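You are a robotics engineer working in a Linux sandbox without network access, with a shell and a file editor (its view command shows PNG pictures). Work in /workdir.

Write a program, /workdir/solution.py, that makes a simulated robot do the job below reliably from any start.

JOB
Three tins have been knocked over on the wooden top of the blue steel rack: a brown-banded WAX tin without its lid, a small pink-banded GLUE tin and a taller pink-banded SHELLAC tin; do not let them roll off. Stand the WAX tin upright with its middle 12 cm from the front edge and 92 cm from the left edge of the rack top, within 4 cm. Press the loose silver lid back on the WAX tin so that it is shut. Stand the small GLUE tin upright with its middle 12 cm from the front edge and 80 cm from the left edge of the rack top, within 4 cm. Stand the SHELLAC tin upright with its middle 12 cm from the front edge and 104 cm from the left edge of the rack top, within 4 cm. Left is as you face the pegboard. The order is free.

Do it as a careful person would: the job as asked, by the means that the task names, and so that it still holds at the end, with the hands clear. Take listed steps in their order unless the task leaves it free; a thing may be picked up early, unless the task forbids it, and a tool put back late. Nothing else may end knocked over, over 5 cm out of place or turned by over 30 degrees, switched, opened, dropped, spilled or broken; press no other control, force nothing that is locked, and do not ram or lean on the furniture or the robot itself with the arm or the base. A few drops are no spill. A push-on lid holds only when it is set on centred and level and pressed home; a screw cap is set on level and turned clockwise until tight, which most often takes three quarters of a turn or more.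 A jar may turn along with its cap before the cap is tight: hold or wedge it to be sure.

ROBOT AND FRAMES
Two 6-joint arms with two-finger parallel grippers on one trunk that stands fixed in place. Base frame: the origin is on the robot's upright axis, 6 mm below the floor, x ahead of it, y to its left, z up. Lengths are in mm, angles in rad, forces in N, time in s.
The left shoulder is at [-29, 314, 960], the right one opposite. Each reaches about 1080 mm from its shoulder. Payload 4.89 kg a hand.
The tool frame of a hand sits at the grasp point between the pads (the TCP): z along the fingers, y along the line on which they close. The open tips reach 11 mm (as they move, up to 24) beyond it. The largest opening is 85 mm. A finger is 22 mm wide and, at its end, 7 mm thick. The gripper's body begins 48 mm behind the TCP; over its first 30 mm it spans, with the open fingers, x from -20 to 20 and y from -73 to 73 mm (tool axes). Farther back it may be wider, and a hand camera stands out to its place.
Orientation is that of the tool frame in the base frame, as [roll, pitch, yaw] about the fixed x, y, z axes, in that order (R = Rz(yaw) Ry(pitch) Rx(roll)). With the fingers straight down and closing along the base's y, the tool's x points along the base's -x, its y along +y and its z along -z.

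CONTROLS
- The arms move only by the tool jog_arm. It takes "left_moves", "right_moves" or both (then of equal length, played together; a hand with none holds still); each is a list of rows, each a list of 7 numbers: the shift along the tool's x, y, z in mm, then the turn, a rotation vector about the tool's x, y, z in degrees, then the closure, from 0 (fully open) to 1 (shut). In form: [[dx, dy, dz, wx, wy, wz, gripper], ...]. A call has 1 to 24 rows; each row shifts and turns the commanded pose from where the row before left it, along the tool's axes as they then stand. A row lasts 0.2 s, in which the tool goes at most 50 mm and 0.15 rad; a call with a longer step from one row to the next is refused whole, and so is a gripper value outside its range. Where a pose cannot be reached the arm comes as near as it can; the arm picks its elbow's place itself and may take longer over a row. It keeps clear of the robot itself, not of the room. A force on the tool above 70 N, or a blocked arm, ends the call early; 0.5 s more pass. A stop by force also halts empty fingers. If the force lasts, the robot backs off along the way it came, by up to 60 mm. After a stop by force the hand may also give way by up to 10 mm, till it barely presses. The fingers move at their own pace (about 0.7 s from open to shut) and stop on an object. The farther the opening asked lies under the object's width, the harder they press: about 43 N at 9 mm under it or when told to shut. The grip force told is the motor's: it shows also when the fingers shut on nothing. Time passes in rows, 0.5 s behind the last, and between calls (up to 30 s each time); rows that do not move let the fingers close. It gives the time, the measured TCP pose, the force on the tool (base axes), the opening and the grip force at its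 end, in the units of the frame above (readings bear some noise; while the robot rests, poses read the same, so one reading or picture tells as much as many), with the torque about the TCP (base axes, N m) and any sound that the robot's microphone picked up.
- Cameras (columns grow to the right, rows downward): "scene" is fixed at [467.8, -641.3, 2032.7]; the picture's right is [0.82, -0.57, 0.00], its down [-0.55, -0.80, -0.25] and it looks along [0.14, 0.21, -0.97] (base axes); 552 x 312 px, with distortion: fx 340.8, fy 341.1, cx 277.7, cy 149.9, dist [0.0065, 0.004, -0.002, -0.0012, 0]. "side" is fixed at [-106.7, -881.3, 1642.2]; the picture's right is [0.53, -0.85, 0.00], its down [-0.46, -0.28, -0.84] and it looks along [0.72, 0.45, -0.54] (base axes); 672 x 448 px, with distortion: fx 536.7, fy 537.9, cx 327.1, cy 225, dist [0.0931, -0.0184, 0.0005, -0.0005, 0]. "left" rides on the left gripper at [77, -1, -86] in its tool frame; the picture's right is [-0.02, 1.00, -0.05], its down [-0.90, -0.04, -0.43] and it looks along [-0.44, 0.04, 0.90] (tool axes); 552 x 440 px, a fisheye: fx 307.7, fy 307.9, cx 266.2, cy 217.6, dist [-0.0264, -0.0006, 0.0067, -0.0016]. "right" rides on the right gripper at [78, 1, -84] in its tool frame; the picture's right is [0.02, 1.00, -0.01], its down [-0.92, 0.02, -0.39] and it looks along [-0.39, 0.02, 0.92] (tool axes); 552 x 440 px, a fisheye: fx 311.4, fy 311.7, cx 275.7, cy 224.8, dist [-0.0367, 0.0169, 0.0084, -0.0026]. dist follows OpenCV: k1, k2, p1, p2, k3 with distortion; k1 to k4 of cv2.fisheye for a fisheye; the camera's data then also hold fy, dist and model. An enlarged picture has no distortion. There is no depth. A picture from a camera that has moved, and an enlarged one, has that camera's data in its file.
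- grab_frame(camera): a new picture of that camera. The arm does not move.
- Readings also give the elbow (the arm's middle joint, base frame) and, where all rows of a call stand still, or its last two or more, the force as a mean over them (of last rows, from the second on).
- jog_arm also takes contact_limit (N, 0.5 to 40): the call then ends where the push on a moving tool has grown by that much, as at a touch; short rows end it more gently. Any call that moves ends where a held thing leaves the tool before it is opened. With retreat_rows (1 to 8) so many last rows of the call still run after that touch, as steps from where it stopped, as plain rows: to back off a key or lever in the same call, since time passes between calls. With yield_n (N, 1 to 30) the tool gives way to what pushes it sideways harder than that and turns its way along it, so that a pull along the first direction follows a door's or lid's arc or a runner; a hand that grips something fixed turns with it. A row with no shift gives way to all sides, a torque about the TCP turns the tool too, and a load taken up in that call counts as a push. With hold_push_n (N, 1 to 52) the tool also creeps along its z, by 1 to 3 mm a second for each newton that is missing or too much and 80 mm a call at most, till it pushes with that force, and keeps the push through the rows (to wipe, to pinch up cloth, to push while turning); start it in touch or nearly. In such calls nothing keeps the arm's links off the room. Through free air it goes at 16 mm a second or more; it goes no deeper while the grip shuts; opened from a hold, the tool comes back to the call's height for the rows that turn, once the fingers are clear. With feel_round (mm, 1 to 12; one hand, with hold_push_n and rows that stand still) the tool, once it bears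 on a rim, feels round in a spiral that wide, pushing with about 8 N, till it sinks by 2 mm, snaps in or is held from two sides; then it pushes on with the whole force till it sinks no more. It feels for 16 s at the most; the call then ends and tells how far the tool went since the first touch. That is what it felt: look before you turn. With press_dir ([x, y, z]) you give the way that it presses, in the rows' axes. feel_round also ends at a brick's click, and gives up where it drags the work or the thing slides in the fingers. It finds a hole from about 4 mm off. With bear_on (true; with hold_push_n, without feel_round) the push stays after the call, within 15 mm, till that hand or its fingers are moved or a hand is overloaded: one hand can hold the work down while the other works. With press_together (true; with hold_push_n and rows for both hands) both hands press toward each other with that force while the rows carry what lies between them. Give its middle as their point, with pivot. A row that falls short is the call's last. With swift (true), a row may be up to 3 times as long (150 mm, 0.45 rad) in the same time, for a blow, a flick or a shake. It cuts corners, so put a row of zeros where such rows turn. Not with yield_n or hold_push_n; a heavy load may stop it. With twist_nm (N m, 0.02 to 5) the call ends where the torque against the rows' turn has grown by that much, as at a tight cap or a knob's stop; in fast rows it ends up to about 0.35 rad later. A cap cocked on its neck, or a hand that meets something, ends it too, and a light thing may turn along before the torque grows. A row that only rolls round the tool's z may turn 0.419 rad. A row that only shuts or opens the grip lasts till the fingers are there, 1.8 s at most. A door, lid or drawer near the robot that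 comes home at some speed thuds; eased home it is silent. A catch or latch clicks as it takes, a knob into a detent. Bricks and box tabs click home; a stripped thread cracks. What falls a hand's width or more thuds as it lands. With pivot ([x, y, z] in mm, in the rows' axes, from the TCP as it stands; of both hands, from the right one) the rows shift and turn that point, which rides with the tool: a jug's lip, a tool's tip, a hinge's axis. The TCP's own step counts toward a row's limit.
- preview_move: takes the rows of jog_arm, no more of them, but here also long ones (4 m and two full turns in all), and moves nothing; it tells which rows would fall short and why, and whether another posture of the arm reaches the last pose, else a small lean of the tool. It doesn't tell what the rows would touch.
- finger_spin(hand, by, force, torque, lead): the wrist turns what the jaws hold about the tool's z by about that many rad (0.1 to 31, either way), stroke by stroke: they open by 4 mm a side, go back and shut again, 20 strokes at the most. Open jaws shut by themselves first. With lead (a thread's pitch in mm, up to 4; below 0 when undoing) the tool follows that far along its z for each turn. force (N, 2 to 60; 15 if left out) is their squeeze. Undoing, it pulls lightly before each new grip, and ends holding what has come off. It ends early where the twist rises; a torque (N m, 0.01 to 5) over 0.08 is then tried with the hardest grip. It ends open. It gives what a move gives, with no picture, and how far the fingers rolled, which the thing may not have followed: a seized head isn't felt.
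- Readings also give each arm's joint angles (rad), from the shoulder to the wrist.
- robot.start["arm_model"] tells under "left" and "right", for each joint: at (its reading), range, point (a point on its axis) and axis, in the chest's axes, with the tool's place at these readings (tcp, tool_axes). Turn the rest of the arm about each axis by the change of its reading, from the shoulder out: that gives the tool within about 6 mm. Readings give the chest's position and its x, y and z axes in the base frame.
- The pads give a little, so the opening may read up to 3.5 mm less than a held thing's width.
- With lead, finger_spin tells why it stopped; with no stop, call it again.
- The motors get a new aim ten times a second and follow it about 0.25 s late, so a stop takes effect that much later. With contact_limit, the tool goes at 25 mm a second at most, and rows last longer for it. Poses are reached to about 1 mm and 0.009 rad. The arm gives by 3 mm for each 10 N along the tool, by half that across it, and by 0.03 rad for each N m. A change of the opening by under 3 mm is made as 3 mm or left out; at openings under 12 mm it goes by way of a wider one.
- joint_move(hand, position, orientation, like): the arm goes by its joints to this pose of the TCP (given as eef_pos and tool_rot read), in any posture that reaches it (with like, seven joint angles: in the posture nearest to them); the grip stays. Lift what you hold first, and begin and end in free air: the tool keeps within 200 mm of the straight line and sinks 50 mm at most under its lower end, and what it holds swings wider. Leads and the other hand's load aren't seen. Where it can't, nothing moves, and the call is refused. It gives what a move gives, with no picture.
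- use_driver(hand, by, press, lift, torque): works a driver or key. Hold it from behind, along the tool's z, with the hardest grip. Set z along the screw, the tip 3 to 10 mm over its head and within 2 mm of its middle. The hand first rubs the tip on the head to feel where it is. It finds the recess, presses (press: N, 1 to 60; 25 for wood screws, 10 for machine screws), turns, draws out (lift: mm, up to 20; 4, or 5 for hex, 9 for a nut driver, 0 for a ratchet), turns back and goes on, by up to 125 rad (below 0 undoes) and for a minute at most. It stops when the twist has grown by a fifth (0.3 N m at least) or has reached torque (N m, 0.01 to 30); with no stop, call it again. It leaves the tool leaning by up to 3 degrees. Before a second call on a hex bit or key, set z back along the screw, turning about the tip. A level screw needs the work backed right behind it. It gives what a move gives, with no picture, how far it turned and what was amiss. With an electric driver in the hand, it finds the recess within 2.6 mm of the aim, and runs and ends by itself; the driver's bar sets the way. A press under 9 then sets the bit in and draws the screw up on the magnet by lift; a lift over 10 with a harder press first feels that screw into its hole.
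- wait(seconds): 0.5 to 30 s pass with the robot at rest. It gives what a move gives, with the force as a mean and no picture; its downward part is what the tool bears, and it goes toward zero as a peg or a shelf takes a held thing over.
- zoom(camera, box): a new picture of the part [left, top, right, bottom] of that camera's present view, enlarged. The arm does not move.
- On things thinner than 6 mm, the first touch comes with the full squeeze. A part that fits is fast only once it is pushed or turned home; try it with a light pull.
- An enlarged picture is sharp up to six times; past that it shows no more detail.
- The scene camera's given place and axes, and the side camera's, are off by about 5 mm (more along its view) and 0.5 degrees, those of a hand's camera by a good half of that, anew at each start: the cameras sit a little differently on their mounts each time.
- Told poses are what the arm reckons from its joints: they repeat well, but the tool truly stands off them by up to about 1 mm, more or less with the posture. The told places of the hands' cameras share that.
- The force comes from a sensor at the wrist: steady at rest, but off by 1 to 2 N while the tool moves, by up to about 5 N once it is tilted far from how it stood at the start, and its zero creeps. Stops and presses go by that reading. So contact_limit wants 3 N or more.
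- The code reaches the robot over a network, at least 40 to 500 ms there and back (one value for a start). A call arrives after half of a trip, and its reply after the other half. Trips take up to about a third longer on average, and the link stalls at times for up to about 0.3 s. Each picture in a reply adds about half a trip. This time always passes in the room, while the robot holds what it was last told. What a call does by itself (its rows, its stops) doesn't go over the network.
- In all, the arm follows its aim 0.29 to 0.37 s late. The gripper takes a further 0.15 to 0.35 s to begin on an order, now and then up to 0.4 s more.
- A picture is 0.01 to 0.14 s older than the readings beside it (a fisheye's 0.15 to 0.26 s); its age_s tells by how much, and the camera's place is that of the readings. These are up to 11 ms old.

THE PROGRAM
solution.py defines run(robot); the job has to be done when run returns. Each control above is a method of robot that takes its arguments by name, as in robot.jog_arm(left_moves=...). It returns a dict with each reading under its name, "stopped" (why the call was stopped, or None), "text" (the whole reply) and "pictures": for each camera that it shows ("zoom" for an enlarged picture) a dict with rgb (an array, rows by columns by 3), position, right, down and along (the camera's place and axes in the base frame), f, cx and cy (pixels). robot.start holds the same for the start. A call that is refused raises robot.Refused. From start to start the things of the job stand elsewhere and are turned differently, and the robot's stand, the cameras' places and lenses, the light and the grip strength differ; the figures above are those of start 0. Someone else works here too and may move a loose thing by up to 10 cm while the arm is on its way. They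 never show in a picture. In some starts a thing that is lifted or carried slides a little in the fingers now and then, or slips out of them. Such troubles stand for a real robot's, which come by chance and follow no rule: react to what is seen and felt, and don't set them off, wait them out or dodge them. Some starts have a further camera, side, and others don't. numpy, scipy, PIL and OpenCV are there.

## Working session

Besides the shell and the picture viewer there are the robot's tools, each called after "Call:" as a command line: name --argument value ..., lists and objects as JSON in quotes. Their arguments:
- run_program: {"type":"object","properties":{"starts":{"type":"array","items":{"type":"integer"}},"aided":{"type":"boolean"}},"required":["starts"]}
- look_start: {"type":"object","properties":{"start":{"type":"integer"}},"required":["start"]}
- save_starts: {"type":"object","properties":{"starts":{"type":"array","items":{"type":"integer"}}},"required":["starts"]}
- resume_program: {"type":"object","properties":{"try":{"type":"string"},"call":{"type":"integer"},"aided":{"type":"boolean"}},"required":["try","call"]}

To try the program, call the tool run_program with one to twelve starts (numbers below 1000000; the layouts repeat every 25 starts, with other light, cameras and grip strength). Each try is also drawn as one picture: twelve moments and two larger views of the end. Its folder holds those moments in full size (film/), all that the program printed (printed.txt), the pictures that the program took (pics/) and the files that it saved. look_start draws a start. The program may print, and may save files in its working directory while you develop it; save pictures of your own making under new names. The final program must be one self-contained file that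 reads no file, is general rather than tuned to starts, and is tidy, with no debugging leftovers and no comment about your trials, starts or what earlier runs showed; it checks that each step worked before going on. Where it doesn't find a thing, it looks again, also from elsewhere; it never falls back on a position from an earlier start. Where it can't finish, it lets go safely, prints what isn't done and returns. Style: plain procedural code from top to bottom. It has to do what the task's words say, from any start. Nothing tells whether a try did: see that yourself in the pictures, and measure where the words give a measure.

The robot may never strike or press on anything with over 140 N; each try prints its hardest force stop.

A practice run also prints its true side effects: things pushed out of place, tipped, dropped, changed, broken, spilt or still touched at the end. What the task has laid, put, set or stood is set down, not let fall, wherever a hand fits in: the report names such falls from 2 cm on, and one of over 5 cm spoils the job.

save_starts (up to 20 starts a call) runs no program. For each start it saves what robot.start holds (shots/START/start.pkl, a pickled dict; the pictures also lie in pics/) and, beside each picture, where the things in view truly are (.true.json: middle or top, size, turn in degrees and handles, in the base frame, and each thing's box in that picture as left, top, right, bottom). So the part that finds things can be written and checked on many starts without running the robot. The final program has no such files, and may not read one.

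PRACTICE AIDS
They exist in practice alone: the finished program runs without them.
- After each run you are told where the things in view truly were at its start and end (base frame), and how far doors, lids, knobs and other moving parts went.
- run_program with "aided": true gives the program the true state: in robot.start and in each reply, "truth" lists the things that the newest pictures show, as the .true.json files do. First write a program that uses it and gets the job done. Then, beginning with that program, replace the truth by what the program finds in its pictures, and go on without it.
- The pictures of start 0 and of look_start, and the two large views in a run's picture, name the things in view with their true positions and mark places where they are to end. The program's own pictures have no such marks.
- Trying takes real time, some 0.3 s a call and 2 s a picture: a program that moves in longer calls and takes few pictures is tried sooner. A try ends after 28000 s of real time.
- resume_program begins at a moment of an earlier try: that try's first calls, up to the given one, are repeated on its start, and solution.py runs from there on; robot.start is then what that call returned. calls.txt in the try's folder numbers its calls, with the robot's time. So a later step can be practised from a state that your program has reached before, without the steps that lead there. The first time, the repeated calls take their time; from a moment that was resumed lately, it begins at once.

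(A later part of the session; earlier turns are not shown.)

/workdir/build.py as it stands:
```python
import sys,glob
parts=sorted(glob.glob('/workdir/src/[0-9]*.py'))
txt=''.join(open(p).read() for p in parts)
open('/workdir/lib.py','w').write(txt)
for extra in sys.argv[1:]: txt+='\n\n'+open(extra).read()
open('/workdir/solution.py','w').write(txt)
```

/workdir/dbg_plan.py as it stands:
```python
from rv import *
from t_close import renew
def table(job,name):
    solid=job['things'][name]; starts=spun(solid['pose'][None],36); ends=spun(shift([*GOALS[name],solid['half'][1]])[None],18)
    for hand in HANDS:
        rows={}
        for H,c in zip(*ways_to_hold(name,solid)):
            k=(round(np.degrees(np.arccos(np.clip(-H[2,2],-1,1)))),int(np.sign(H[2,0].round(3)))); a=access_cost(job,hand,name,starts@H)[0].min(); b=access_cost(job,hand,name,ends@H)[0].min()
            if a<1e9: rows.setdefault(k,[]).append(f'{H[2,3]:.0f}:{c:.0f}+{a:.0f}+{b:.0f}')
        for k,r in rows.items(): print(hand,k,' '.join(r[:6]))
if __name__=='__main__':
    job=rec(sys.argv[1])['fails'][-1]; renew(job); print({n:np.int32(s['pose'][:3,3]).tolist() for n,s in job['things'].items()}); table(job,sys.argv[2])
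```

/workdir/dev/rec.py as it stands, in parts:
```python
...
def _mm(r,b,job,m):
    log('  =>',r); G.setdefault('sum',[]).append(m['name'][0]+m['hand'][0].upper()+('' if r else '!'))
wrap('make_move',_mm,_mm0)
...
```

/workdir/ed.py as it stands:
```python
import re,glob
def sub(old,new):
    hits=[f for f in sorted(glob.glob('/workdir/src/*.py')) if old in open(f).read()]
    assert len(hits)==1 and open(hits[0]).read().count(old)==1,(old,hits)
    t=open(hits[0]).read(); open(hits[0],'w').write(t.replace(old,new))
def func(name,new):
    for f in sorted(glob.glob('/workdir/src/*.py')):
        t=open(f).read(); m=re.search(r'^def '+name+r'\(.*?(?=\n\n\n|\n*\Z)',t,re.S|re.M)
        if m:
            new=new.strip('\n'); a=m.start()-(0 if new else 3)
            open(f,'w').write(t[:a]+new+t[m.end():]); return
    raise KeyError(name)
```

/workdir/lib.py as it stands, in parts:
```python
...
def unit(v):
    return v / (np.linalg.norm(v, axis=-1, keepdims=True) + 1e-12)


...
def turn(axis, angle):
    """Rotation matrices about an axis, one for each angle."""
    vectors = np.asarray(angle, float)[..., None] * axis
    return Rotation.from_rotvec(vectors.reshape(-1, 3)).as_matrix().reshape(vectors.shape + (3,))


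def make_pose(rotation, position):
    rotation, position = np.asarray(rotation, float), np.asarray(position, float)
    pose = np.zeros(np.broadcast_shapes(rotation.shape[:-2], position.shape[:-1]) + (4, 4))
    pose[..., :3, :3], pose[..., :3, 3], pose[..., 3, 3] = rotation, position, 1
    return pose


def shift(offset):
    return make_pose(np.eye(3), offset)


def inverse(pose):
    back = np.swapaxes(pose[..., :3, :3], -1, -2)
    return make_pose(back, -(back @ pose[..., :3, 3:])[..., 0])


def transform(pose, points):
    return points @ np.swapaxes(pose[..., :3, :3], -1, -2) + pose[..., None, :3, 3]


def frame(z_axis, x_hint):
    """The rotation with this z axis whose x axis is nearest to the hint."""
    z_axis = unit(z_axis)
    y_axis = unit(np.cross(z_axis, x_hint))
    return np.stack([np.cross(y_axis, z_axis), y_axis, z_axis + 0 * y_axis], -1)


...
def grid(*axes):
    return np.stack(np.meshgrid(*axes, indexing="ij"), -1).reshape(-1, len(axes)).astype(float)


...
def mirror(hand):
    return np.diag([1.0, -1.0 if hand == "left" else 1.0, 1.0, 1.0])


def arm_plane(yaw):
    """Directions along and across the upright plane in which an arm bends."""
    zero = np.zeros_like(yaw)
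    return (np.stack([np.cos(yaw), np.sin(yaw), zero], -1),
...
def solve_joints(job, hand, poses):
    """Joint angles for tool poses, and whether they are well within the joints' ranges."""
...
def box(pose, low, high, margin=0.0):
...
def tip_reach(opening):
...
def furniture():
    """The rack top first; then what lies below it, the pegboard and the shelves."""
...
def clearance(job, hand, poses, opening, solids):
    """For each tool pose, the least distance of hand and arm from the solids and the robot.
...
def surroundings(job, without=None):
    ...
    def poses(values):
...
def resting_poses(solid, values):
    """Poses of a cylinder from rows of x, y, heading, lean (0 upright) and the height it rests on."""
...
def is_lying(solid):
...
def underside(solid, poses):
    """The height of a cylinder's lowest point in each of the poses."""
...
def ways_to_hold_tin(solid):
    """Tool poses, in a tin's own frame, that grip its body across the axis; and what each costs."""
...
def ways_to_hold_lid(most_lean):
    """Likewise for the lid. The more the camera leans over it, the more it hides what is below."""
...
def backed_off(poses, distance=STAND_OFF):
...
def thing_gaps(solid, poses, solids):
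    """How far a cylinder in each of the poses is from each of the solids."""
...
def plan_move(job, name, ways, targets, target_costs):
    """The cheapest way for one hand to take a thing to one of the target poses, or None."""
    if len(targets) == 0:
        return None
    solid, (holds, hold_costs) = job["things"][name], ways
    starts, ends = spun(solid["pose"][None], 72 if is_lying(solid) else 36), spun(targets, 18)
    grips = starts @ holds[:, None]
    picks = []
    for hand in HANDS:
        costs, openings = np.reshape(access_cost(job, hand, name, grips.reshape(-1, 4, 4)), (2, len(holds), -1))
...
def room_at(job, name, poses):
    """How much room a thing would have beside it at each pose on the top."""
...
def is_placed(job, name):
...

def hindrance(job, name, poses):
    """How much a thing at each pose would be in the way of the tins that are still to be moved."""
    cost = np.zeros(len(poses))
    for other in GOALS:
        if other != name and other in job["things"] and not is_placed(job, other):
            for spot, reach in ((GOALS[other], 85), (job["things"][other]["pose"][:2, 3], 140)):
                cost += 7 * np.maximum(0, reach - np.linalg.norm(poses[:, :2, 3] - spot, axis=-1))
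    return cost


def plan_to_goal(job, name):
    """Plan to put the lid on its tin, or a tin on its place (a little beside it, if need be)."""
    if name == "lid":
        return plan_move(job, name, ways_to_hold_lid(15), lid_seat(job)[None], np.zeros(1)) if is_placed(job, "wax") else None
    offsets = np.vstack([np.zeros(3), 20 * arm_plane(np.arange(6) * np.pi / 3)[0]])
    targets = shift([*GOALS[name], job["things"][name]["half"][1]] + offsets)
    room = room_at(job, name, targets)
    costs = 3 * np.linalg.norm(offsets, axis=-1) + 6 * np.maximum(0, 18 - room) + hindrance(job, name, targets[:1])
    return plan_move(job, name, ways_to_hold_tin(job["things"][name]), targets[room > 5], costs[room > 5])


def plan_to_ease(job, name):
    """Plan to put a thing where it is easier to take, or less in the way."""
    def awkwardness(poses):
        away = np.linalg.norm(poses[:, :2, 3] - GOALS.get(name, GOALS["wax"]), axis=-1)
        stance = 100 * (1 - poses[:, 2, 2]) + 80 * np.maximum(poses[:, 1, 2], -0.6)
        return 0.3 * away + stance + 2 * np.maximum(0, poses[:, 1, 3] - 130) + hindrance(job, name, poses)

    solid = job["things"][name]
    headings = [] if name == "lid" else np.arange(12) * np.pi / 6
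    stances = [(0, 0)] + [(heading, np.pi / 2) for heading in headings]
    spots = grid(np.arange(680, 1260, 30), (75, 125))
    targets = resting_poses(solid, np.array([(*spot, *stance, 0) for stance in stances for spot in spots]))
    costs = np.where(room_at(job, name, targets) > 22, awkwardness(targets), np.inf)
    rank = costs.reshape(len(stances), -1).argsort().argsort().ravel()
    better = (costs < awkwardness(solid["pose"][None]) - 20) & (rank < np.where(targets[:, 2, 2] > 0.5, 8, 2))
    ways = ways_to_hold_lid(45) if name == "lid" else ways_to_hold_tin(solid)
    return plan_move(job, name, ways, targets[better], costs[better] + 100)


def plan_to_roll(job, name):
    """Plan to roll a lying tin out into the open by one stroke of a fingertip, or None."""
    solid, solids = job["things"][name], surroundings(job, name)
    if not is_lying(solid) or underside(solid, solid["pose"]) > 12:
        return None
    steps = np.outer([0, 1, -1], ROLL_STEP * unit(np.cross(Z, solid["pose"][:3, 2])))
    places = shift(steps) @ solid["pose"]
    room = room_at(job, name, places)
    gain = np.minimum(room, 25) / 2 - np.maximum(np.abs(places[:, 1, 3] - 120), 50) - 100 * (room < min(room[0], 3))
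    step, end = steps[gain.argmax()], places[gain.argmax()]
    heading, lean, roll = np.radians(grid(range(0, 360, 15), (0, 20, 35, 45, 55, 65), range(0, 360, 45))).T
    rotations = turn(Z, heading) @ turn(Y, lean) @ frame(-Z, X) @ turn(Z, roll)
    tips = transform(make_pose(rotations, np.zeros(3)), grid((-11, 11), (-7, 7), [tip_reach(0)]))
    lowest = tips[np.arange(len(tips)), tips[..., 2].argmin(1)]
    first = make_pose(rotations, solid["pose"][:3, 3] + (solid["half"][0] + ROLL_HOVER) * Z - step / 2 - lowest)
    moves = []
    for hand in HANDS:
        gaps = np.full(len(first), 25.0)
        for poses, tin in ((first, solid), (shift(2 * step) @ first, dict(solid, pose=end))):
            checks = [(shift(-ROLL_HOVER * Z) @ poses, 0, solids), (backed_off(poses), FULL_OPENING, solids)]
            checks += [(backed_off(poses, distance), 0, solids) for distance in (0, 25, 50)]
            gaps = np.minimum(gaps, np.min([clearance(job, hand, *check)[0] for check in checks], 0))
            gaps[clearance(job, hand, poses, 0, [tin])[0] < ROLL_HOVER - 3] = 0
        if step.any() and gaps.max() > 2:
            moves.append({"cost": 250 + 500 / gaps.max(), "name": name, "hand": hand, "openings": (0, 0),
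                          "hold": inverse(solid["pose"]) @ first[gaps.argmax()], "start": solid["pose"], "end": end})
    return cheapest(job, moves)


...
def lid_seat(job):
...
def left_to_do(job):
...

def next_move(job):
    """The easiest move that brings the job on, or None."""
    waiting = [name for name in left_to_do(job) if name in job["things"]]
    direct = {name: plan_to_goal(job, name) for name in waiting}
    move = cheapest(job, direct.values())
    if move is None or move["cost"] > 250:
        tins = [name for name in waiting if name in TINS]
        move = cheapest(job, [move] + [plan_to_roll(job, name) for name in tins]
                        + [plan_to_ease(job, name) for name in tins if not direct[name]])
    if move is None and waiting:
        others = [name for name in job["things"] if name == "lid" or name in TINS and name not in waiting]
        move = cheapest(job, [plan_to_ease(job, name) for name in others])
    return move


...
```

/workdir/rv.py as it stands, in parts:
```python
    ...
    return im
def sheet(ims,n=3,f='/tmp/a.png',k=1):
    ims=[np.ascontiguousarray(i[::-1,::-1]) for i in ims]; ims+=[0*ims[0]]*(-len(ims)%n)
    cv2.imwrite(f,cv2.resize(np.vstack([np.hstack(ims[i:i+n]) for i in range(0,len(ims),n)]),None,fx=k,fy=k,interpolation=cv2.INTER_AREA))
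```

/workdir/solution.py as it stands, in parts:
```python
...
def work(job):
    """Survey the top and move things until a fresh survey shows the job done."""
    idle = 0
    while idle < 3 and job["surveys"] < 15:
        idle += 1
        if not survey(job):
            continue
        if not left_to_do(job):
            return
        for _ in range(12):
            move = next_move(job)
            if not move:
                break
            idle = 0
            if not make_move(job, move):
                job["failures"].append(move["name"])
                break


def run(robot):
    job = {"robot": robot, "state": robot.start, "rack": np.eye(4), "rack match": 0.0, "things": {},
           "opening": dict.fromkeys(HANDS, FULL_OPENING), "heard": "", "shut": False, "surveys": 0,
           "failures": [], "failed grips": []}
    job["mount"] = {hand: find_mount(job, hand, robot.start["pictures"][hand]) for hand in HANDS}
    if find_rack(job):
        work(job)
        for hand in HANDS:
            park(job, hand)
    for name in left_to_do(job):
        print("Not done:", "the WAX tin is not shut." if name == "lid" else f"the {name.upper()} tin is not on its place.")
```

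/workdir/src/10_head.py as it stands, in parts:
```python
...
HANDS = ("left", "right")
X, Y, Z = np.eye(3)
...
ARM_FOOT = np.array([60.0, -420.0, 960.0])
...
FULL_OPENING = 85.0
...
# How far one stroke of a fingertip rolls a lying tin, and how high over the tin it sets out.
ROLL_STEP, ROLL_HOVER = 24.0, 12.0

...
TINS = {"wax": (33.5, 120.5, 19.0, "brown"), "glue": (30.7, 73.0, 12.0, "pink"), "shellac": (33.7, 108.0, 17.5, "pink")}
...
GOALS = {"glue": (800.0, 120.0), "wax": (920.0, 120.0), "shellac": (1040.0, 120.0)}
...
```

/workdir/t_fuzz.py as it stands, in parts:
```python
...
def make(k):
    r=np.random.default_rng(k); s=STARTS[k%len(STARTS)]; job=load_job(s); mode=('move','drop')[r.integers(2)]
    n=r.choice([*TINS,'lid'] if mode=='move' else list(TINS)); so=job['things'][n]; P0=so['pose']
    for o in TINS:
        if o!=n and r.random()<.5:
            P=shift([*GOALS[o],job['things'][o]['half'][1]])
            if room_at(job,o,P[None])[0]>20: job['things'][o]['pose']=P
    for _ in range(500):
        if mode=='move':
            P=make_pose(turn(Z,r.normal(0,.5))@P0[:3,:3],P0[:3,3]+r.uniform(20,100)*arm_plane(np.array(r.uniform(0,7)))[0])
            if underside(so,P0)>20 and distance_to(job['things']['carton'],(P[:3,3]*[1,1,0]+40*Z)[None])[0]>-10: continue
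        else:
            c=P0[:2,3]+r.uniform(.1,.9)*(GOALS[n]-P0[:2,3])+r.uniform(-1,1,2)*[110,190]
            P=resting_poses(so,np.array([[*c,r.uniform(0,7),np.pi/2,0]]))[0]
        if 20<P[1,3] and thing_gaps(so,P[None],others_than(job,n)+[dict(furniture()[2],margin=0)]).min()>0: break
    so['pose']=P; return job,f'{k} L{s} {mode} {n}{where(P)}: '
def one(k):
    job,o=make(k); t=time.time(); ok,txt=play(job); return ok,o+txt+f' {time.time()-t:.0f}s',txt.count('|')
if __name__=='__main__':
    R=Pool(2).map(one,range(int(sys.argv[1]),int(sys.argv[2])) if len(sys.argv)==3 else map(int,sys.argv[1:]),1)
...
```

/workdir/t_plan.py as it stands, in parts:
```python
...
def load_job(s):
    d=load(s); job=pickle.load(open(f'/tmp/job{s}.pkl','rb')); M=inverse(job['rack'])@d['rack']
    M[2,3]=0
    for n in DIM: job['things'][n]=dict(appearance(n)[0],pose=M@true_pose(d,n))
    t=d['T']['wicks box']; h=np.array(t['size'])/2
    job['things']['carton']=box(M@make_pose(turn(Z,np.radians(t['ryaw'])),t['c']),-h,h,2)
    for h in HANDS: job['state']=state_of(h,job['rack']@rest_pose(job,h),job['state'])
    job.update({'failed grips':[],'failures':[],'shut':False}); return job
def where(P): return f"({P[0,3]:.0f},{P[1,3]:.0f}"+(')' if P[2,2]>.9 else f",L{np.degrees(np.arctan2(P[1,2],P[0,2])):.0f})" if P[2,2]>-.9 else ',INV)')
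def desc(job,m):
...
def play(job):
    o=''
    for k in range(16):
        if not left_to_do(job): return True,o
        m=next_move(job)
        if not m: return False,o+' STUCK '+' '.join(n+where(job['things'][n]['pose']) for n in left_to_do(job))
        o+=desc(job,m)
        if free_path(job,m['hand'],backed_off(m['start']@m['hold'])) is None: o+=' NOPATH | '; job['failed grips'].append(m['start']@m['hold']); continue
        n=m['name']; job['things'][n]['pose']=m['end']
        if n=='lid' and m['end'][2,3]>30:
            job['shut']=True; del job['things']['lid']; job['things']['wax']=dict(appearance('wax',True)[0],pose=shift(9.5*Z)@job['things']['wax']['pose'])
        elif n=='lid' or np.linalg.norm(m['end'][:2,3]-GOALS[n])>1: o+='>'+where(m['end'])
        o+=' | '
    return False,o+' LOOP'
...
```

```bash
cd /workdir && export OMP_NUM_THREADS=1 OPENBLAS_NUM_THREADS=1; cat > /tmp/e.py <<'E'
import sys; sys.path.insert(0,'/workdir')
from ed import *
func("plan_to_goal",'''
def ways_to_hold(job, name):
    return ways_to_hold_lid(45) if name == "lid" else ways_to_hold_tin(job["things"][name])


def plan_to_goal(job, name):
    """Plan to put the lid on its tin, or a tin on its place (a little beside it, if need be)."""
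    if name == "lid":
        return plan_move(job, name, ways_to_hold_lid(15), lid_seat(job)[None], np.zeros(1))
    offsets = np.vstack([np.zeros(3), 20 * arm_plane(np.arange(6) * np.pi / 3)[0]])
    targets = shift([*GOALS[name], job["things"][name]["half"][1]] + offsets)
    room = room_at(job, name, targets)
    costs = 3 * np.linalg.norm(offsets, axis=-1) + 6 * np.maximum(0, 18 - room)
    return plan_move(job, name, ways_to_hold(job, name), targets[room > 5], costs[room > 5])
''')
func("plan_to_ease",'''
def awkwardness(job, name, poses):
    """How bad each pose is as a halfway place for a thing, for itself and for the other tins."""
    cost = 0.3 * np.linalg.norm(poses[:, :2, 3] - GOALS.get(name, GOALS["wax"]), axis=-1)
    cost += 100 * (1 - poses[:, 2, 2]) + 80 * np.maximum(poses[:, 1, 2], -0.6)
    cost += 2 * np.maximum(0, poses[:, 1, 3] - 130)
    for other in GOALS:
        if other != name and other in job["things"] and not is_placed(job, other):
            for spot, reach in ((GOALS[other], 85), (job["things"][other]["pose"][:2, 3], 140)):
                cost += 7 * np.maximum(0, reach - np.linalg.norm(poses[:, :2, 3] - spot, axis=-1))
    return cost


def plan_to_ease(job, name):
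    """Plan to put a thing, standing or lying, where it is easier to take."""
    solid = job["things"][name]
    headings = [] if name == "lid" else np.arange(12) * np.pi / 6
    stances = [(0, 0)] + [(heading, np.pi / 2) for heading in headings]
    spots = grid(np.arange(680, 1260, 30), (75, 125))
    targets = resting_poses(solid, np.array([(*spot, *stance, 0) for stance in stances for spot in spots]))
    costs = np.where(room_at(job, name, targets) > 22, awkwardness(job, name, targets), np.inf)
    rank = costs.reshape(len(stances), -1).argsort().argsort().ravel()
    better = costs < awkwardness(job, name, solid["pose"][None]) - 20
    better &= rank < np.where(targets[:, 2, 2] > 0.5, 8, 3)
    return plan_move(job, name, ways_to_hold(job, name), targets[better], costs[better] + 100)


def plan_to_make_way(job, name, blocked):
    """Plan to stand a thing aside, if it is where the hand has to be in the blocked move."""
    solid = job["things"][name]
    lanes = [box(blocked[key] @ blocked["hold"], [-60, -80, -360], [90, 80, 60]) for key in ("start", "end")]
    if thing_gaps(solid, solid["pose"][None], lanes).min() > 0:
        return None
    targets = shift(grid(np.arange(680, 1320, 30), (55, 100, 145, 190), [solid["half"][1]]))
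    targets = targets[(room_at(job, name, targets) > 18) & (thing_gaps(solid, targets, lanes).min(-1) > 0)]
    costs = awkwardness(job, name, targets)
    best = costs.argsort()[:16]
    return plan_move(job, name, ways_to_hold(job, name), targets[best], costs[best])
''')
func("hindrance","")
func("next_move",'''
def best_step(job, name):
    """The best move for a thing, or None; and a guess at what it takes to finish with the thing."""
    move = direct = plan_to_goal(job, name)
    if not direct or direct["cost"] > 220:
        move = cheapest([direct or plan_to_ease(job, name), plan_to_roll(job, name)])
    return move, move["cost"] + 200 * (move is not direct) if move else 3000


def movable_now(job):
    """The things that are in view and whose turn may come next."""
    return [name for name in left_to_do(job)
            if name in job["things"] and (name != "lid" or is_placed(job, "wax"))]


def clearing_moves(job, name):
    """Moves that take a tin or the lid out of the way of a thing that can't be moved."""
    others = [other for other in (*TINS, "lid") if other != name and other in job["things"]]
    for group in [[other] for other in others] + [others]:
        rest = {key: solid for key, solid in job["things"].items() if key not in group}
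        if name != "lid" or "wax" in rest:
            blocked = best_step(dict(job, things=rest), name)[0]
            yield from (plan_to_make_way(job, other, blocked) for other in group if blocked)


def next_move(job):
    """The move that is easiest, counting what it leaves to do and earlier failures; or None."""
    def outlook(move):
        name = move["name"]
        after = dict(job, things={**job["things"], name: dict(job["things"][name], pose=move["end"])})
        later = sum(best_step(after, other)[1] for other in movable_now(after) if other in TINS)
        return 1.2 * move["cost"] + later + 150 * job["failures"].count(name) ** 2

    moves = []
    for name in movable_now(job):
        move = best_step(job, name)[0]
        moves += [move] if move else filter(None, clearing_moves(job, name))
    return min(moves, key=outlook) if len(moves) > 1 else cheapest(moves)
''')
func("cheapest",'''
def cheapest(moves):
    return min(filter(None, moves), key=lambda move: move["cost"], default=None)
''')
sub("cheapest(job, moves)","cheapest(moves)")
E
python /tmp/e.py; python build.py; time python t_fuzz.py 2 3 4 10 11 12 15 22 26 30 40 44 47 52 55 58 59 68 77 83 90
```

```text
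8 of 21
2 L2 drop wax(802,268,L75): gL c83 a60 z6 g24>(680,55) | sL c57 a60 z19 g19 | wR c274 a151 z-18 g21>(825,262,L75) | gL c42 a60 z6 g35 | wL c281 a130 z-17 g16>(848,256,L75) | wL c284 a130 z-17 g22>(872,250,L75) | wL c278 a135 z-15 g18>(895,244,L75) | wL c278 a135 z-15 g24>(918,238,L75) | wL c286 a145 z-12 g14>(941,232,L75) | wR c277 a142 z-11 g18>(965,225,L75) | wR c295 a151 z-15 g32>(988,219,L75) | wR c665 a135 z-29 
10 L10 drop shellac(1077,291,L-29): gL c52 a45 z9 g36 | lL c94 a15 z15 g12 |  STUCK shellac(1077,291,L-29) 6s
11 L11 move wax(672,248): sR c68 a60 z3 g19 |  STUCK wax(672,248) lid(853,49) 79s
12 L12 drop wax(762,315,L1): gR c48 a60 z6 g33 |  STUCK wax(762,315,L1) lid(851,48) 6s
15 L15 drop shellac(1116,285,L7): wR c60 a60 z8 g19 | gR c70 a45 z9 g19 | lL c97 a15 z15 g11 |  STUCK shellac(1116,285,L7) 11s
22 L23 drop glue(725,299,L-18): lR c95 a15 z15 g12 |  STUCK glue(725,299,L-18) 4s
26 L1 drop glue(712,225,L135): lR c70 a0 z12 g11 |  STUCK glue(712,225,L135) 5s
30 L5 move wax(744,209):  STUCK wax(744,209) lid(851,48) 44s
40 L15 drop shellac(1241,201,L45): wR c60 a60 z8 g19 | gR c70 a45 z9 g19 | lL c97 a15 z15 g11 | sR c270 a142 z-12 g38>(1258,184,L45) | sR c270 a145 z-16 g27>(1275,167,L45) | sR c270 a145 z-13 g53>(1292,150,L45) | sR c340 a135 z-37 g20>(1040,75,L150) | sR c222 a75 z-13 g13>(1040,75) | sR c42 a60 z11 g45 |  20s
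44 L19 drop wax(821,265,L65): gR c66 a60 z6 g22 | wR c296 a122 z-16 g11>(843,255,L65) | wR c274 a122 z-16 g21>(865,245,L65) | wR c274 a129 z-15 g21>(887,235,L65) | wR c279 a138 z-10 g17>(909,225,L65) | wR c270 a144 z-14 g26>(931,215,L65) | wR c270 a145 z-17 g28>(952,205,L65) | wR c270 a132 z-15 g25>(974,195,L65) | wR c405 a120 z8 g4>(950,75,L-60) | wR c74 a45 z40 g19 | lR c70 a0 z12 g11 |  18s
47 L23 move shellac(1236,185): wR c47 a60 z8 g21 | lR c95 a15 z15 g12 |  STUCK shellac(1236,185) 3s
52 L2 drop glue(684,264,L160): sL c58 a60 z27 g19 | wL c270 a128 z-5 g30>(757,171,L17) | wR c288 a75 z-24 g2>(980,55) | wL c40 a60 z8 g35 | lL c94 a15 z15 g12 | gL c322 a134 z-9 g8>(676,242,L160) | gL c291 a134 z-21 g12>(668,219,L160) | gL c417 a105 z-26 g3>(800,75,L0) | gR c166 a60 z6 g6 |  42s
55 L5 drop shellac(1119,207,L-78): wR c44 a60 z8 g24 | lL c97 a15 z15 g11 |  STUCK shellac(1119,207,L-78) 4s
58 L8 drop wax(898,286,L-179): gR c40 a60 z6 g34 |  STUCK wax(898,286,L-179) lid(853,49) 4s
59 L9 drop glue(694,285,L171): gR c589 a135 z-7 g0 NOPATH | gR c739 a135 z-7 g0 NOPATH | gR c889 a135 z-7 g0 NOPATH | gR c1039 a135 z-7 g0 NOPATH | gR c1189 a135 z-7 g0 NOPATH | gR c1339 a135 z-7 g0 NOPATH | gR c1489 a135 z-7 g0 NOPATH | gR c1639 a135 z-7 g0 NOPATH | gR c1789 a135 z-7 g0 NOPATH | gR c1939 a135 z-7 g0 NOPATH | gR c2089 a135 z-7 g0 NOPATH | gR c2239 a135 z-7 g0 NOPATH | wL c48 a60 z8 g25 | wR c105 a60 
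68 L18 move glue(662,52,L-151): wL c47 a60 z8 g49 | sR c153 a45 z32 g6 | lL c101 a15 z15 g11 |  STUCK glue(662,52,L-151) 20s
83 L8 drop wax(797,292,L-141): sR c58 a60 z3 g19 |  STUCK wax(797,292,L-141) lid(853,49) 5s
90 L15 drop glue(755,251,L17): wR c60 a60 z8 g19 | sR c53 a60 z11 g22 | lL c97 a15 z15 g11 | gR c274 a92 z2 g25>(762,228,L17) | gL c270 a92 z-7 g31>(769,205,L17) | gL c270 a112 z-11 g31>(776,182,L17) | gL c270 a120 z-2 g26>(783,159,L17) | gR c257 a90 z-2 g12>(800,75,L-60) | gR c64 a60 z6 g17 |  21s
real	5m1.227s
user	9m48.969s
sys	0m4.769s
```

```bash
cd /workdir && export OMP_NUM_THREADS=1 OPENBLAS_NUM_THREADS=1; cat > topview.py <<'E'
from t_fuzz import *
def top(job,label):
    im=np.full((400,560,3),255,np.uint8); k=.4
    P=lambda p:tuple(np.int32([(p[0]-200)*k,(400-p[1])*k]))
    cv2.rectangle(im,P((0,0)),P((1690,360)),(0,0,0)); cv2.line(im,P((0,230)),P((1690,230)),(180,180,180))
    for n,s in job['things'].items():
        h=s['half']
        pts=grid(*[(-1,1)]*3)*h if len(h)==3 else np.vstack([h[0]*arm_plane(np.arange(24)*.26)[0]+z*Z for z in(-h[1],h[1])])
        col={'wax':(20,70,140),'glue':(200,100,255),'shellac':(0,0,255),'lid':(120,120,120),'carton':(100,160,200)}.get(n,(0,200,220))
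        cv2.polylines(im,[cv2.convexHull(np.array([P(p) for p in transform(s['pose'],pts)]))],True,col,2)
        if n in TINS: cv2.circle(im,P(transform(s['pose'],h[1]*Z[None])[0]),3,col,-1)
    B=inverse(job['rack'])
    for h in HANDS: cv2.circle(im,P(transform(B@mirror(h),ARM_FOOT[None])[0]),12,(255,0,0),2)
    cv2.putText(im,label,(5,390),0,.55,(0,0,0)); return im
if __name__=='__main__':
    ims=[top(*make(int(k))) for k in sys.argv[1:]]; ims+=[ims[0]*0]*(-len(ims)%3)
    cv2.imwrite('/tmp/a.png',np.vstack([np.hstack(ims[i:i+3]) for i in range(0,len(ims),3)]))
E
python topview.py 10 11 12 15 22 26 30 47 55 58 68 83
```

```text
(no output)
```

View /tmp/a.png

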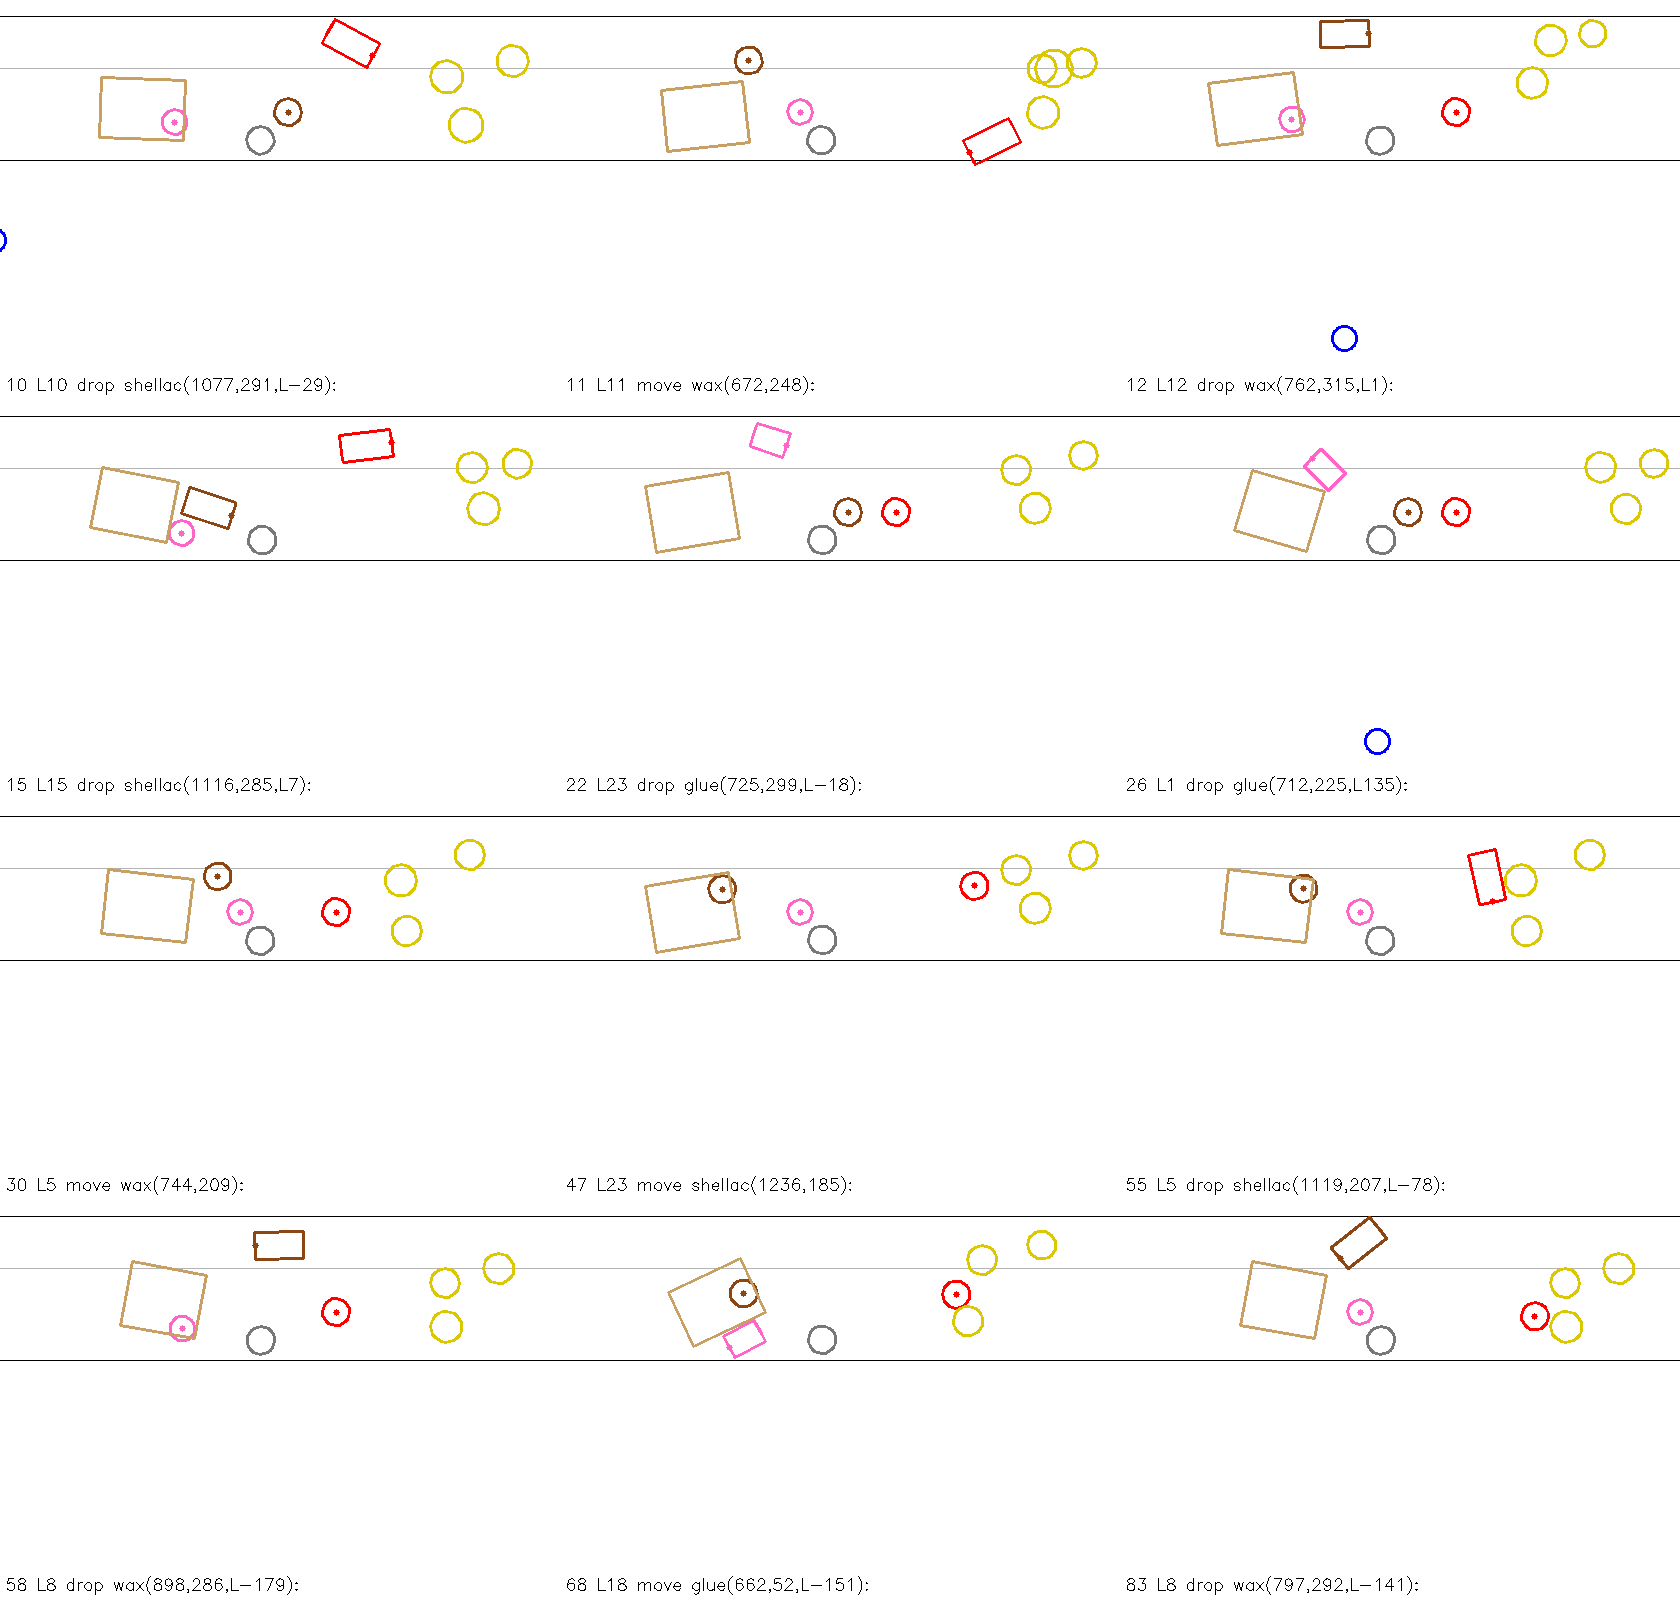

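```bash
cd /workdir && export OMP_NUM_THREADS=1 OPENBLAS_NUM_THREADS=1; cat > /tmp/v.py <<'E'
import sys,time; sys.path.insert(0,'/workdir')
from t_fuzz import *
np.set_printoptions(suppress=True,precision=0,linewidth=200)
for k,name in ((58,'wax'),(12,'wax'),(15,'shellac'),(55,'shellac')):
    job,o=make(k); solid=job['things'][name]; print(o)
    step=24*unit(np.cross(Z,solid['pose'][:3,2])); step*=-np.sign(step[1])
    g=grid(range(0,360,15),(0,20,35,45,55,65,72,80),range(0,360,15)); heading,lean,roll=np.radians(g).T
    R=turn(Z,heading)@turn(Y,lean)@frame(-Z,X)@turn(Z,roll)
    tips=transform(make_pose(R,np.zeros(3)),grid((-11,11),(-7,7),[tip_reach(0)])); low=tips[np.arange(len(tips)),tips[...,2].argmin(1)]
    first=make_pose(R,solid['pose'][:3,3]+(solid['half'][0]+12)*Z-step/2-low)
    for hand in HANDS:
        F=furniture()
        G=np.array([clearance(job,hand,first,0,[f])[0] for f in F+[solid]]+[clearance(job,hand,backed_off(first),85,F)[0],clearance(job,hand,shift(2*step)@first,0,F)[0]]).T
        print(' ',hand,(G[:,0]>-100).sum(),[(g[i],G[i]) for i in np.argsort(-G.min(1))[:2]])
for k,name in ((30,'wax'),(47,'shellac'),(11,'wax')):
    job,o=make(k); print(o); job['things']={n:s for n,s in job['things'].items() if n==name or n not in TINS}
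    m=best_step(job,name)[0]; print(m and (desc(job,m),(m['start']@m['hold'])[:3,2]*100,(m['end']@m['hold'])[:3,2]*100))
E
python /tmp/v.py
```

```text
58 L8 drop wax(898,286,L-179): 
  left 1488 [(array([285.,  72., 330.]), array([36., 71., 45., 11., 71., 14., 17., 36.])), (array([270.,  72., 330.]), array([14., 71., 45., 11., 71., 14., 23., 23.]))]
  right 404 [(array([285.,  72., 330.]), array([ 2., 71., 45., 11., 71., 14., 17., 10.])), (array([285.,  72.,  30.]), array([ 2., 71., 45.,  5., 71., 14., 27., 10.]))]
12 L12 drop wax(762,315,L1): 
  left 0 [(array([0., 0., 0.]), array([-100., -100., -100., -100., -100., -100., -100., -100.])), (array([ 0.,  0., 15.]), array([-100., -100., -100., -100., -100., -100., -100., -100.]))]
  right 3075 [(array([270.,  72.,  45.]), array([-1., 71., 17.,  0., 71., 13., -1., -1.])), (array([270.,  72., 315.]), array([-1., 71., 17.,  0., 71., 13., -1., -1.]))]
15 L15 drop shellac(1116,285,L7): 
  left 0 [(array([240.,   0., 330.]), array([-100., -100., -100., -100., -100., -100., -100., -100.])), (array([240.,  20.,  90.]), array([-100., -100., -100., -100., -100., -100., -100., -100.]))]
  right 0 [(array([0., 0., 0.]), array([-100., -100., -100., -100., -100., -100., -100., -100.])), (array([ 0.,  0., 15.]), array([-100., -100., -100., -100., -100., -100., -100., -100.]))]
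55 L5 drop shellac(1119,207,L-78): 
  left 302 [(array([225.,  65., 210.]), array([35., 71., 71., 27., 71., 15., 35., 35.])), (array([225.,  65.,  30.]), array([35., 71., 71., 27., 71., 15., 35., 35.]))]
  right 0 [(array([0., 0., 0.]), array([-100., -100., -100., -100., -100., -100., -100., -100.])), (array([ 0.,  0., 15.]), array([-100., -100., -100., -100., -100., -100., -100., -100.]))]
30 L5 move wax(744,209): 
None
47 L23 move shellac(1236,185): 
None
11 L11 move wax(672,248): 
None
```

```bash
cd /workdir && export OMP_NUM_THREADS=1 OPENBLAS_NUM_THREADS=1; cat > /tmp/v.py <<'E'
import sys,time; sys.path.insert(0,'/workdir')
from t_fuzz import *
import lib
np.set_printoptions(suppress=True,precision=2,linewidth=200)
_c=lib.carry_path
def cp(job,m,start,r):
    p=_c(job,m,start,r); print('  ',desc(job,m),solve_joints(job,m['hand'],np.array([m['start'],m['end']])@m['hold'])[0].ravel(),p is not None); return p
lib.carry_path=cp
from dbg_plan import table
for k,name in ((30,'wax'),(47,'shellac')):
    job,o=make(k); print(o); job['things']={n:s for n,s in job['things'].items() if n==name or n not in TINS}
    print([transform(inverse(job['rack'])@mirror(h),ARM_FOOT[None])[0] for h in HANDS])
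    plan_to_goal(job,name); table(job,name)
E
python /tmp/v.py
```

```text
30 L5 move wax(744,209): 
[array([ 138. , -212.4,  149.9]), array([ 704.3, -832.8,  149.9])]
   wR c81 a60 z-8 g25 [ 0.6  1.2  0.7  2.9  1.3 -0.2  0.4  1.2  1.   3.2  1.4 -0.1] False
   wL c50 a60 z-8 g24 [ 0.2  0.7  1.7  3.2  2.3 -2.6  0.4  1.1  1.2  3.   2.4 -2.4] False
   wL c83 a60 z-8 g24 [0.2 0.7 1.7 3.2 2.3 0.6 0.4 1.1 1.2 3.  2.4 0.7] False
   wR c61 a60 z0 g18 [ 0.6  1.2  0.7  2.9  1.3 -0.2  0.3  1.2  1.   3.1  1.  -0.4] False
   wL c53 a60 z0 g17 [ 0.2  0.7  1.7  3.2  2.3 -2.6  0.4  1.   1.2  3.   2.4 -2.4] False
   wL c66 a60 z0 g17 [0.2 0.7 1.7 3.2 2.3 0.6 0.4 1.  1.2 3.  2.4 0.7] False
   wL c53 a60 z-16 g29 [ 0.2  0.7  1.7  3.2  2.3 -2.6  0.4  1.1  1.2  3.   2.4 -2.4] False
   wL c166 a60 z-16 g29 [0.2 0.7 1.7 3.2 2.3 0.6 0.4 1.1 1.2 3.  2.4 0.7] False
   wR c165 a60 z-16 g31 [ 0.6  1.2  0.7  2.9  1.3 -0.2  0.4  1.1  1.1  3.3  1.3 -0.1] False
   wL c64 a60 z-24 g26 [ 0.2  0.7  1.6  3.   2.5 -2.4  0.4  1.1  1.2  3.   2.4 -2.4] False
   wR c64 a60 z8 g11 [ 0.6  1.2  0.7  2.9  1.3 -0.2  0.3  1.2  1.   3.1  1.  -0.4] False
   wL c65 a60 z8 g11 [ 0.2  0.7  1.6  3.   2.5 -2.4  0.4  1.   1.2  3.   2.4 -2.4] FalseTraceback (most recent call last):
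  File "/tmp/v.py", line 13, in <module>
    plan_to_goal(job,name); table(job,name)
                            ~~~~~^^^^^^^^^^
  File "/workdir/dbg_plan.py", line 7, in table
    for H,c in zip(*ways_to_hold(name,solid)):
                    ~~~~~~~~~~~~^^^^^^^^^^^^
  File "/workdir/lib.py", line 1251, in ways_to_hold
    return ways_to_hold_lid(45) if name == "lid" else ways_to_hold_tin(job["things"][name])
                                                                       ~~~^^^^^^^^^^
TypeError: string indices must be integers, not 'str'
```

```bash
cd /workdir && export OMP_NUM_THREADS=1 OPENBLAS_NUM_THREADS=1; cat > /tmp/e.py <<'E'
import sys; sys.path.insert(0,'/workdir')
from ed import *
func("plan_to_roll",'''
def stroke_clearance(job, hand, name, poses, step):
    """How much room the hand has to roll a tin by a step, setting out from each of the poses."""
    solid, solids = job["things"][name], surroundings(job, name)
    gaps = np.full(len(poses), 25.0)
    for done in (0 * step, step):
        tin, above = dict(solid, pose=shift(done) @ solid["pose"]), shift(2 * done) @ poses
        gaps[clearance(job, hand, above, 0, [tin])[0] < ROLL_HOVER - 3] = 0
        for tools, opening in ((shift(-ROLL_HOVER * Z) @ above, 0), (above, 0),
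                               (backed_off(above, 35), 0), (backed_off(above), FULL_OPENING)):
            left = gaps > 0
            gaps[left] = np.minimum(gaps[left], clearance(job, hand, tools[left], opening, solids)[0])
    return gaps


def plan_to_roll(job, name):
    """Plan to roll a lying tin toward the open by one stroke of a fingertip, or None."""
    solid = job["things"][name]
    start = solid["pose"]
    if not is_lying(solid) or underside(solid, start) > 12:
        return None
    steps = np.outer([0, 1, -1], ROLL_STEP * unit(np.cross(Z, start[:3, 2])))
    ends = shift(steps) @ start
    room = room_at(job, name, ends)
    merit = np.minimum(room, 25) / 2 - np.maximum(np.abs(ends[:, 1, 3] - 120), 50)
    choice = np.argmax(merit - 100 * (room < min(room[0], 3)) + [1, 0, 0])
    if choice == 0:
        return None
    heading, lean, roll = np.radians(grid(range(0, 360, 15), (0, 25, 45, 60, 70, 78), range(0, 360, 30))).T
    rotations = turn(Z, heading) @ turn(Y, lean) @ frame(-Z, X) @ turn(Z, roll)
    tips = grid((-11, 11), (-7, 7), [tip_reach(0)]) @ np.swapaxes(rotations, 1, 2)
    lowest = tips[np.arange(len(tips)), tips[..., 2].argmin(1)]
    poses = make_pose(rotations, start[:3, 3] + (solid["half"][0] + ROLL_HOVER) * Z - steps[choice] / 2 - lowest)
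    gaps = np.array([stroke_clearance(job, hand, name, poses, steps[choice]) for hand in HANDS])
    side, best = np.unravel_index(gaps.argmax(), gaps.shape)
    if gaps.max() <= 0:
        return None
    return {"cost": 220 + 500 / (gaps.max() + 2), "name": name, "hand": HANDS[side], "openings": (0, 0),
            "hold": inverse(start) @ poses[best], "start": start, "end": ends[choice]}
''')
sub("24.0, 12.0","24.0, 10.0")
E
python /tmp/e.py; python build.py; sed -i "s/    so\['pose'\]=P; return/    else: P=P0\n    so['pose']=P; return/" t_fuzz.py; sed -i "s/ways_to_hold(name,solid)/ways_to_hold(job,name)/" dbg_plan.py; sed -i "s/o\[:420\]/o[:60]+' ... '+o[-170:],n/" t_fuzz.py; time python t_fuzz.py 10 12 22 26 55 58 68 83 59; python t_plan.py 0 2 5 14 18 45;  python build.py dev/rec.py
```

```text
1 of 9
10 L10 drop shellac(1077,291,L-29): gL c52 a45 z9 g36 | lL c ... 10 L10 drop shellac(1077,291,L-29): gL c52 a45 z9 g36 | lL c94 a15 z15 g12 |  STUCK shellac(1077,291,L-29) 6s 2
12 L12 drop wax(762,315,L1): gR c48 a60 z6 g33 |  STUCK wax( ... 12 L12 drop wax(762,315,L1): gR c48 a60 z6 g33 |  STUCK wax(762,315,L1) lid(851,48) 6s 1
22 L23 drop glue(725,299,L-18): lR c95 a15 z15 g12 |  STUCK  ... 22 L23 drop glue(725,299,L-18): lR c95 a15 z15 g12 |  STUCK glue(725,299,L-18) 3s 1
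26 L1 drop glue(712,225,L135): lR c70 a0 z12 g11 |  STUCK gl ... 26 L1 drop glue(712,225,L135): lR c70 a0 z12 g11 |  STUCK glue(712,225,L135) 3s 1
55 L5 drop shellac(1119,207,L-78): wR c44 a60 z8 g24 | lL c9 ... 0 z2 g16 | wR c110 a60 z2 g26>(740,55) | wR c54 a60 z2 g16 | wR c110 a60 z2 g26>(740,55) | wR c54 a60 z2 g16 | wR c110 a60 z2 g26>(740,55) | wR c54 a60 z2 g16 |  LOOP 31s 16
68 L18 move glue(662,52,L-151): wL c47 a60 z8 g49 | sR c153  ... 68 L18 move glue(662,52,L-151): wL c47 a60 z8 g49 | sR c153 a45 z32 g6 | lL c101 a15 z15 g11 |  STUCK glue(662,52,L-151) 14s 3
83 L8 drop wax(797,292,L-141): sR c58 a60 z3 g19 |  STUCK wa ... 83 L8 drop wax(797,292,L-141): sR c58 a60 z3 g19 |  STUCK wax(797,292,L-141) lid(853,49) 4s 1
59 L9 drop glue(694,285,L171): wL c48 a60 z8 g25 | lR c94 a1 ... g3 NOPATH | gR c892 a135 z-7 g3 NOPATH | gR c1042 a135 z-7 g3 NOPATH | gR c1042 a135 z-7 g3 NOPATH | gR c1192 a135 z-7 g3 NOPATH | gR c1192 a135 z-7 g3 NOPATH |  LOOP 68s 16
 0 sR c57 a60 z3 g20 | gR c54 a45 z9 g22 | wR c55 a45 z32 g29 | lR c70 a0 z12 g11 | 16s
 2 sL c60 a60 z27 g19 | wL c239 a112 z3 g34>(757,171,L17) | wR c434 a90 z48 g0 | gL c70 a45 z9 g19 | lL c94 a15 z15 g12 | 43s
 5 gR c42 a60 z6 g23 | wR c44 a60 z8 g24 | sL c157 a45 z32 g8 | lL c97 a15 z15 g11 | 10s
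14 wR c152 a30 z48 g3 | gR c69 a60 z6 g17 | sR c71 a60 z3 g19 | lR c70 a0 z12 g11 | 14s
18 gR c72 a60 z6 g15 | wR c42 a60 z8 g28 | sR c153 a45 z32 g6 | lL c101 a15 z15 g11 | 14s
45 gR c54 a60 z6 g14 | sL c69 a60 z27 g15 | wL c56 a60 z8 g53 | lL c96 a15 z15 g11 | 15s
real	1m40.820s
user	2m17.588s
sys	0m2.911s
```

```bash
cd /workdir && export OMP_NUM_THREADS=1 OPENBLAS_NUM_THREADS=1; cat > /tmp/e.py <<'E'
import sys; sys.path.insert(0,'/workdir')
from ed import *
sub("(0, 25, 45, 60, 70, 78)","(0, 30, 50, 62, 70, 78, 86)")
sub("cheapest([direct or plan_to_ease(job, name), plan_to_roll(job, name)])","cheapest([direct, plan_to_ease(job, name), plan_to_roll(job, name)])")
sub("""        moves += [move] if move else filter(None, clearing_moves(job, name))
""","""        if move:
            moves.append(move)
        elif job["undone"] < 4:
            moves += filter(None, clearing_moves(job, name))
""")
sub("""            idle = 0
            if not make""","""            idle = 0
            job["undone"] += move["name"] not in left_to_do(job)
            if not make""")
sub('"failures": [],','"undone": 0, "failures": [],')
E
python /tmp/e.py; sed -i "s/'failures':\[\],/'failures':[],'undone':0,/; s/        n=m\['name'\]; job/        job['undone']+=m['name'] not in left_to_do(job); n=m['name']; job/" t_plan.py; sed -i "s/o\[:60\]+' ... '+o\[-170:\]/o if len(o)<200 else o[:45]+' ... '+o[-120:]/" t_fuzz.py; sed -i "s/m\['name'\]\[0\]+m\['hand'\]\[0\].upper()/m['name'][0]+m['hand'][0].upper()+'~'*(m['openings']==(0,0))/" dev/rec.py; python build.py dev/rec.py; python -c "import ast;ast.parse(open('solution.py').read())"
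```

```text
(no output)
```

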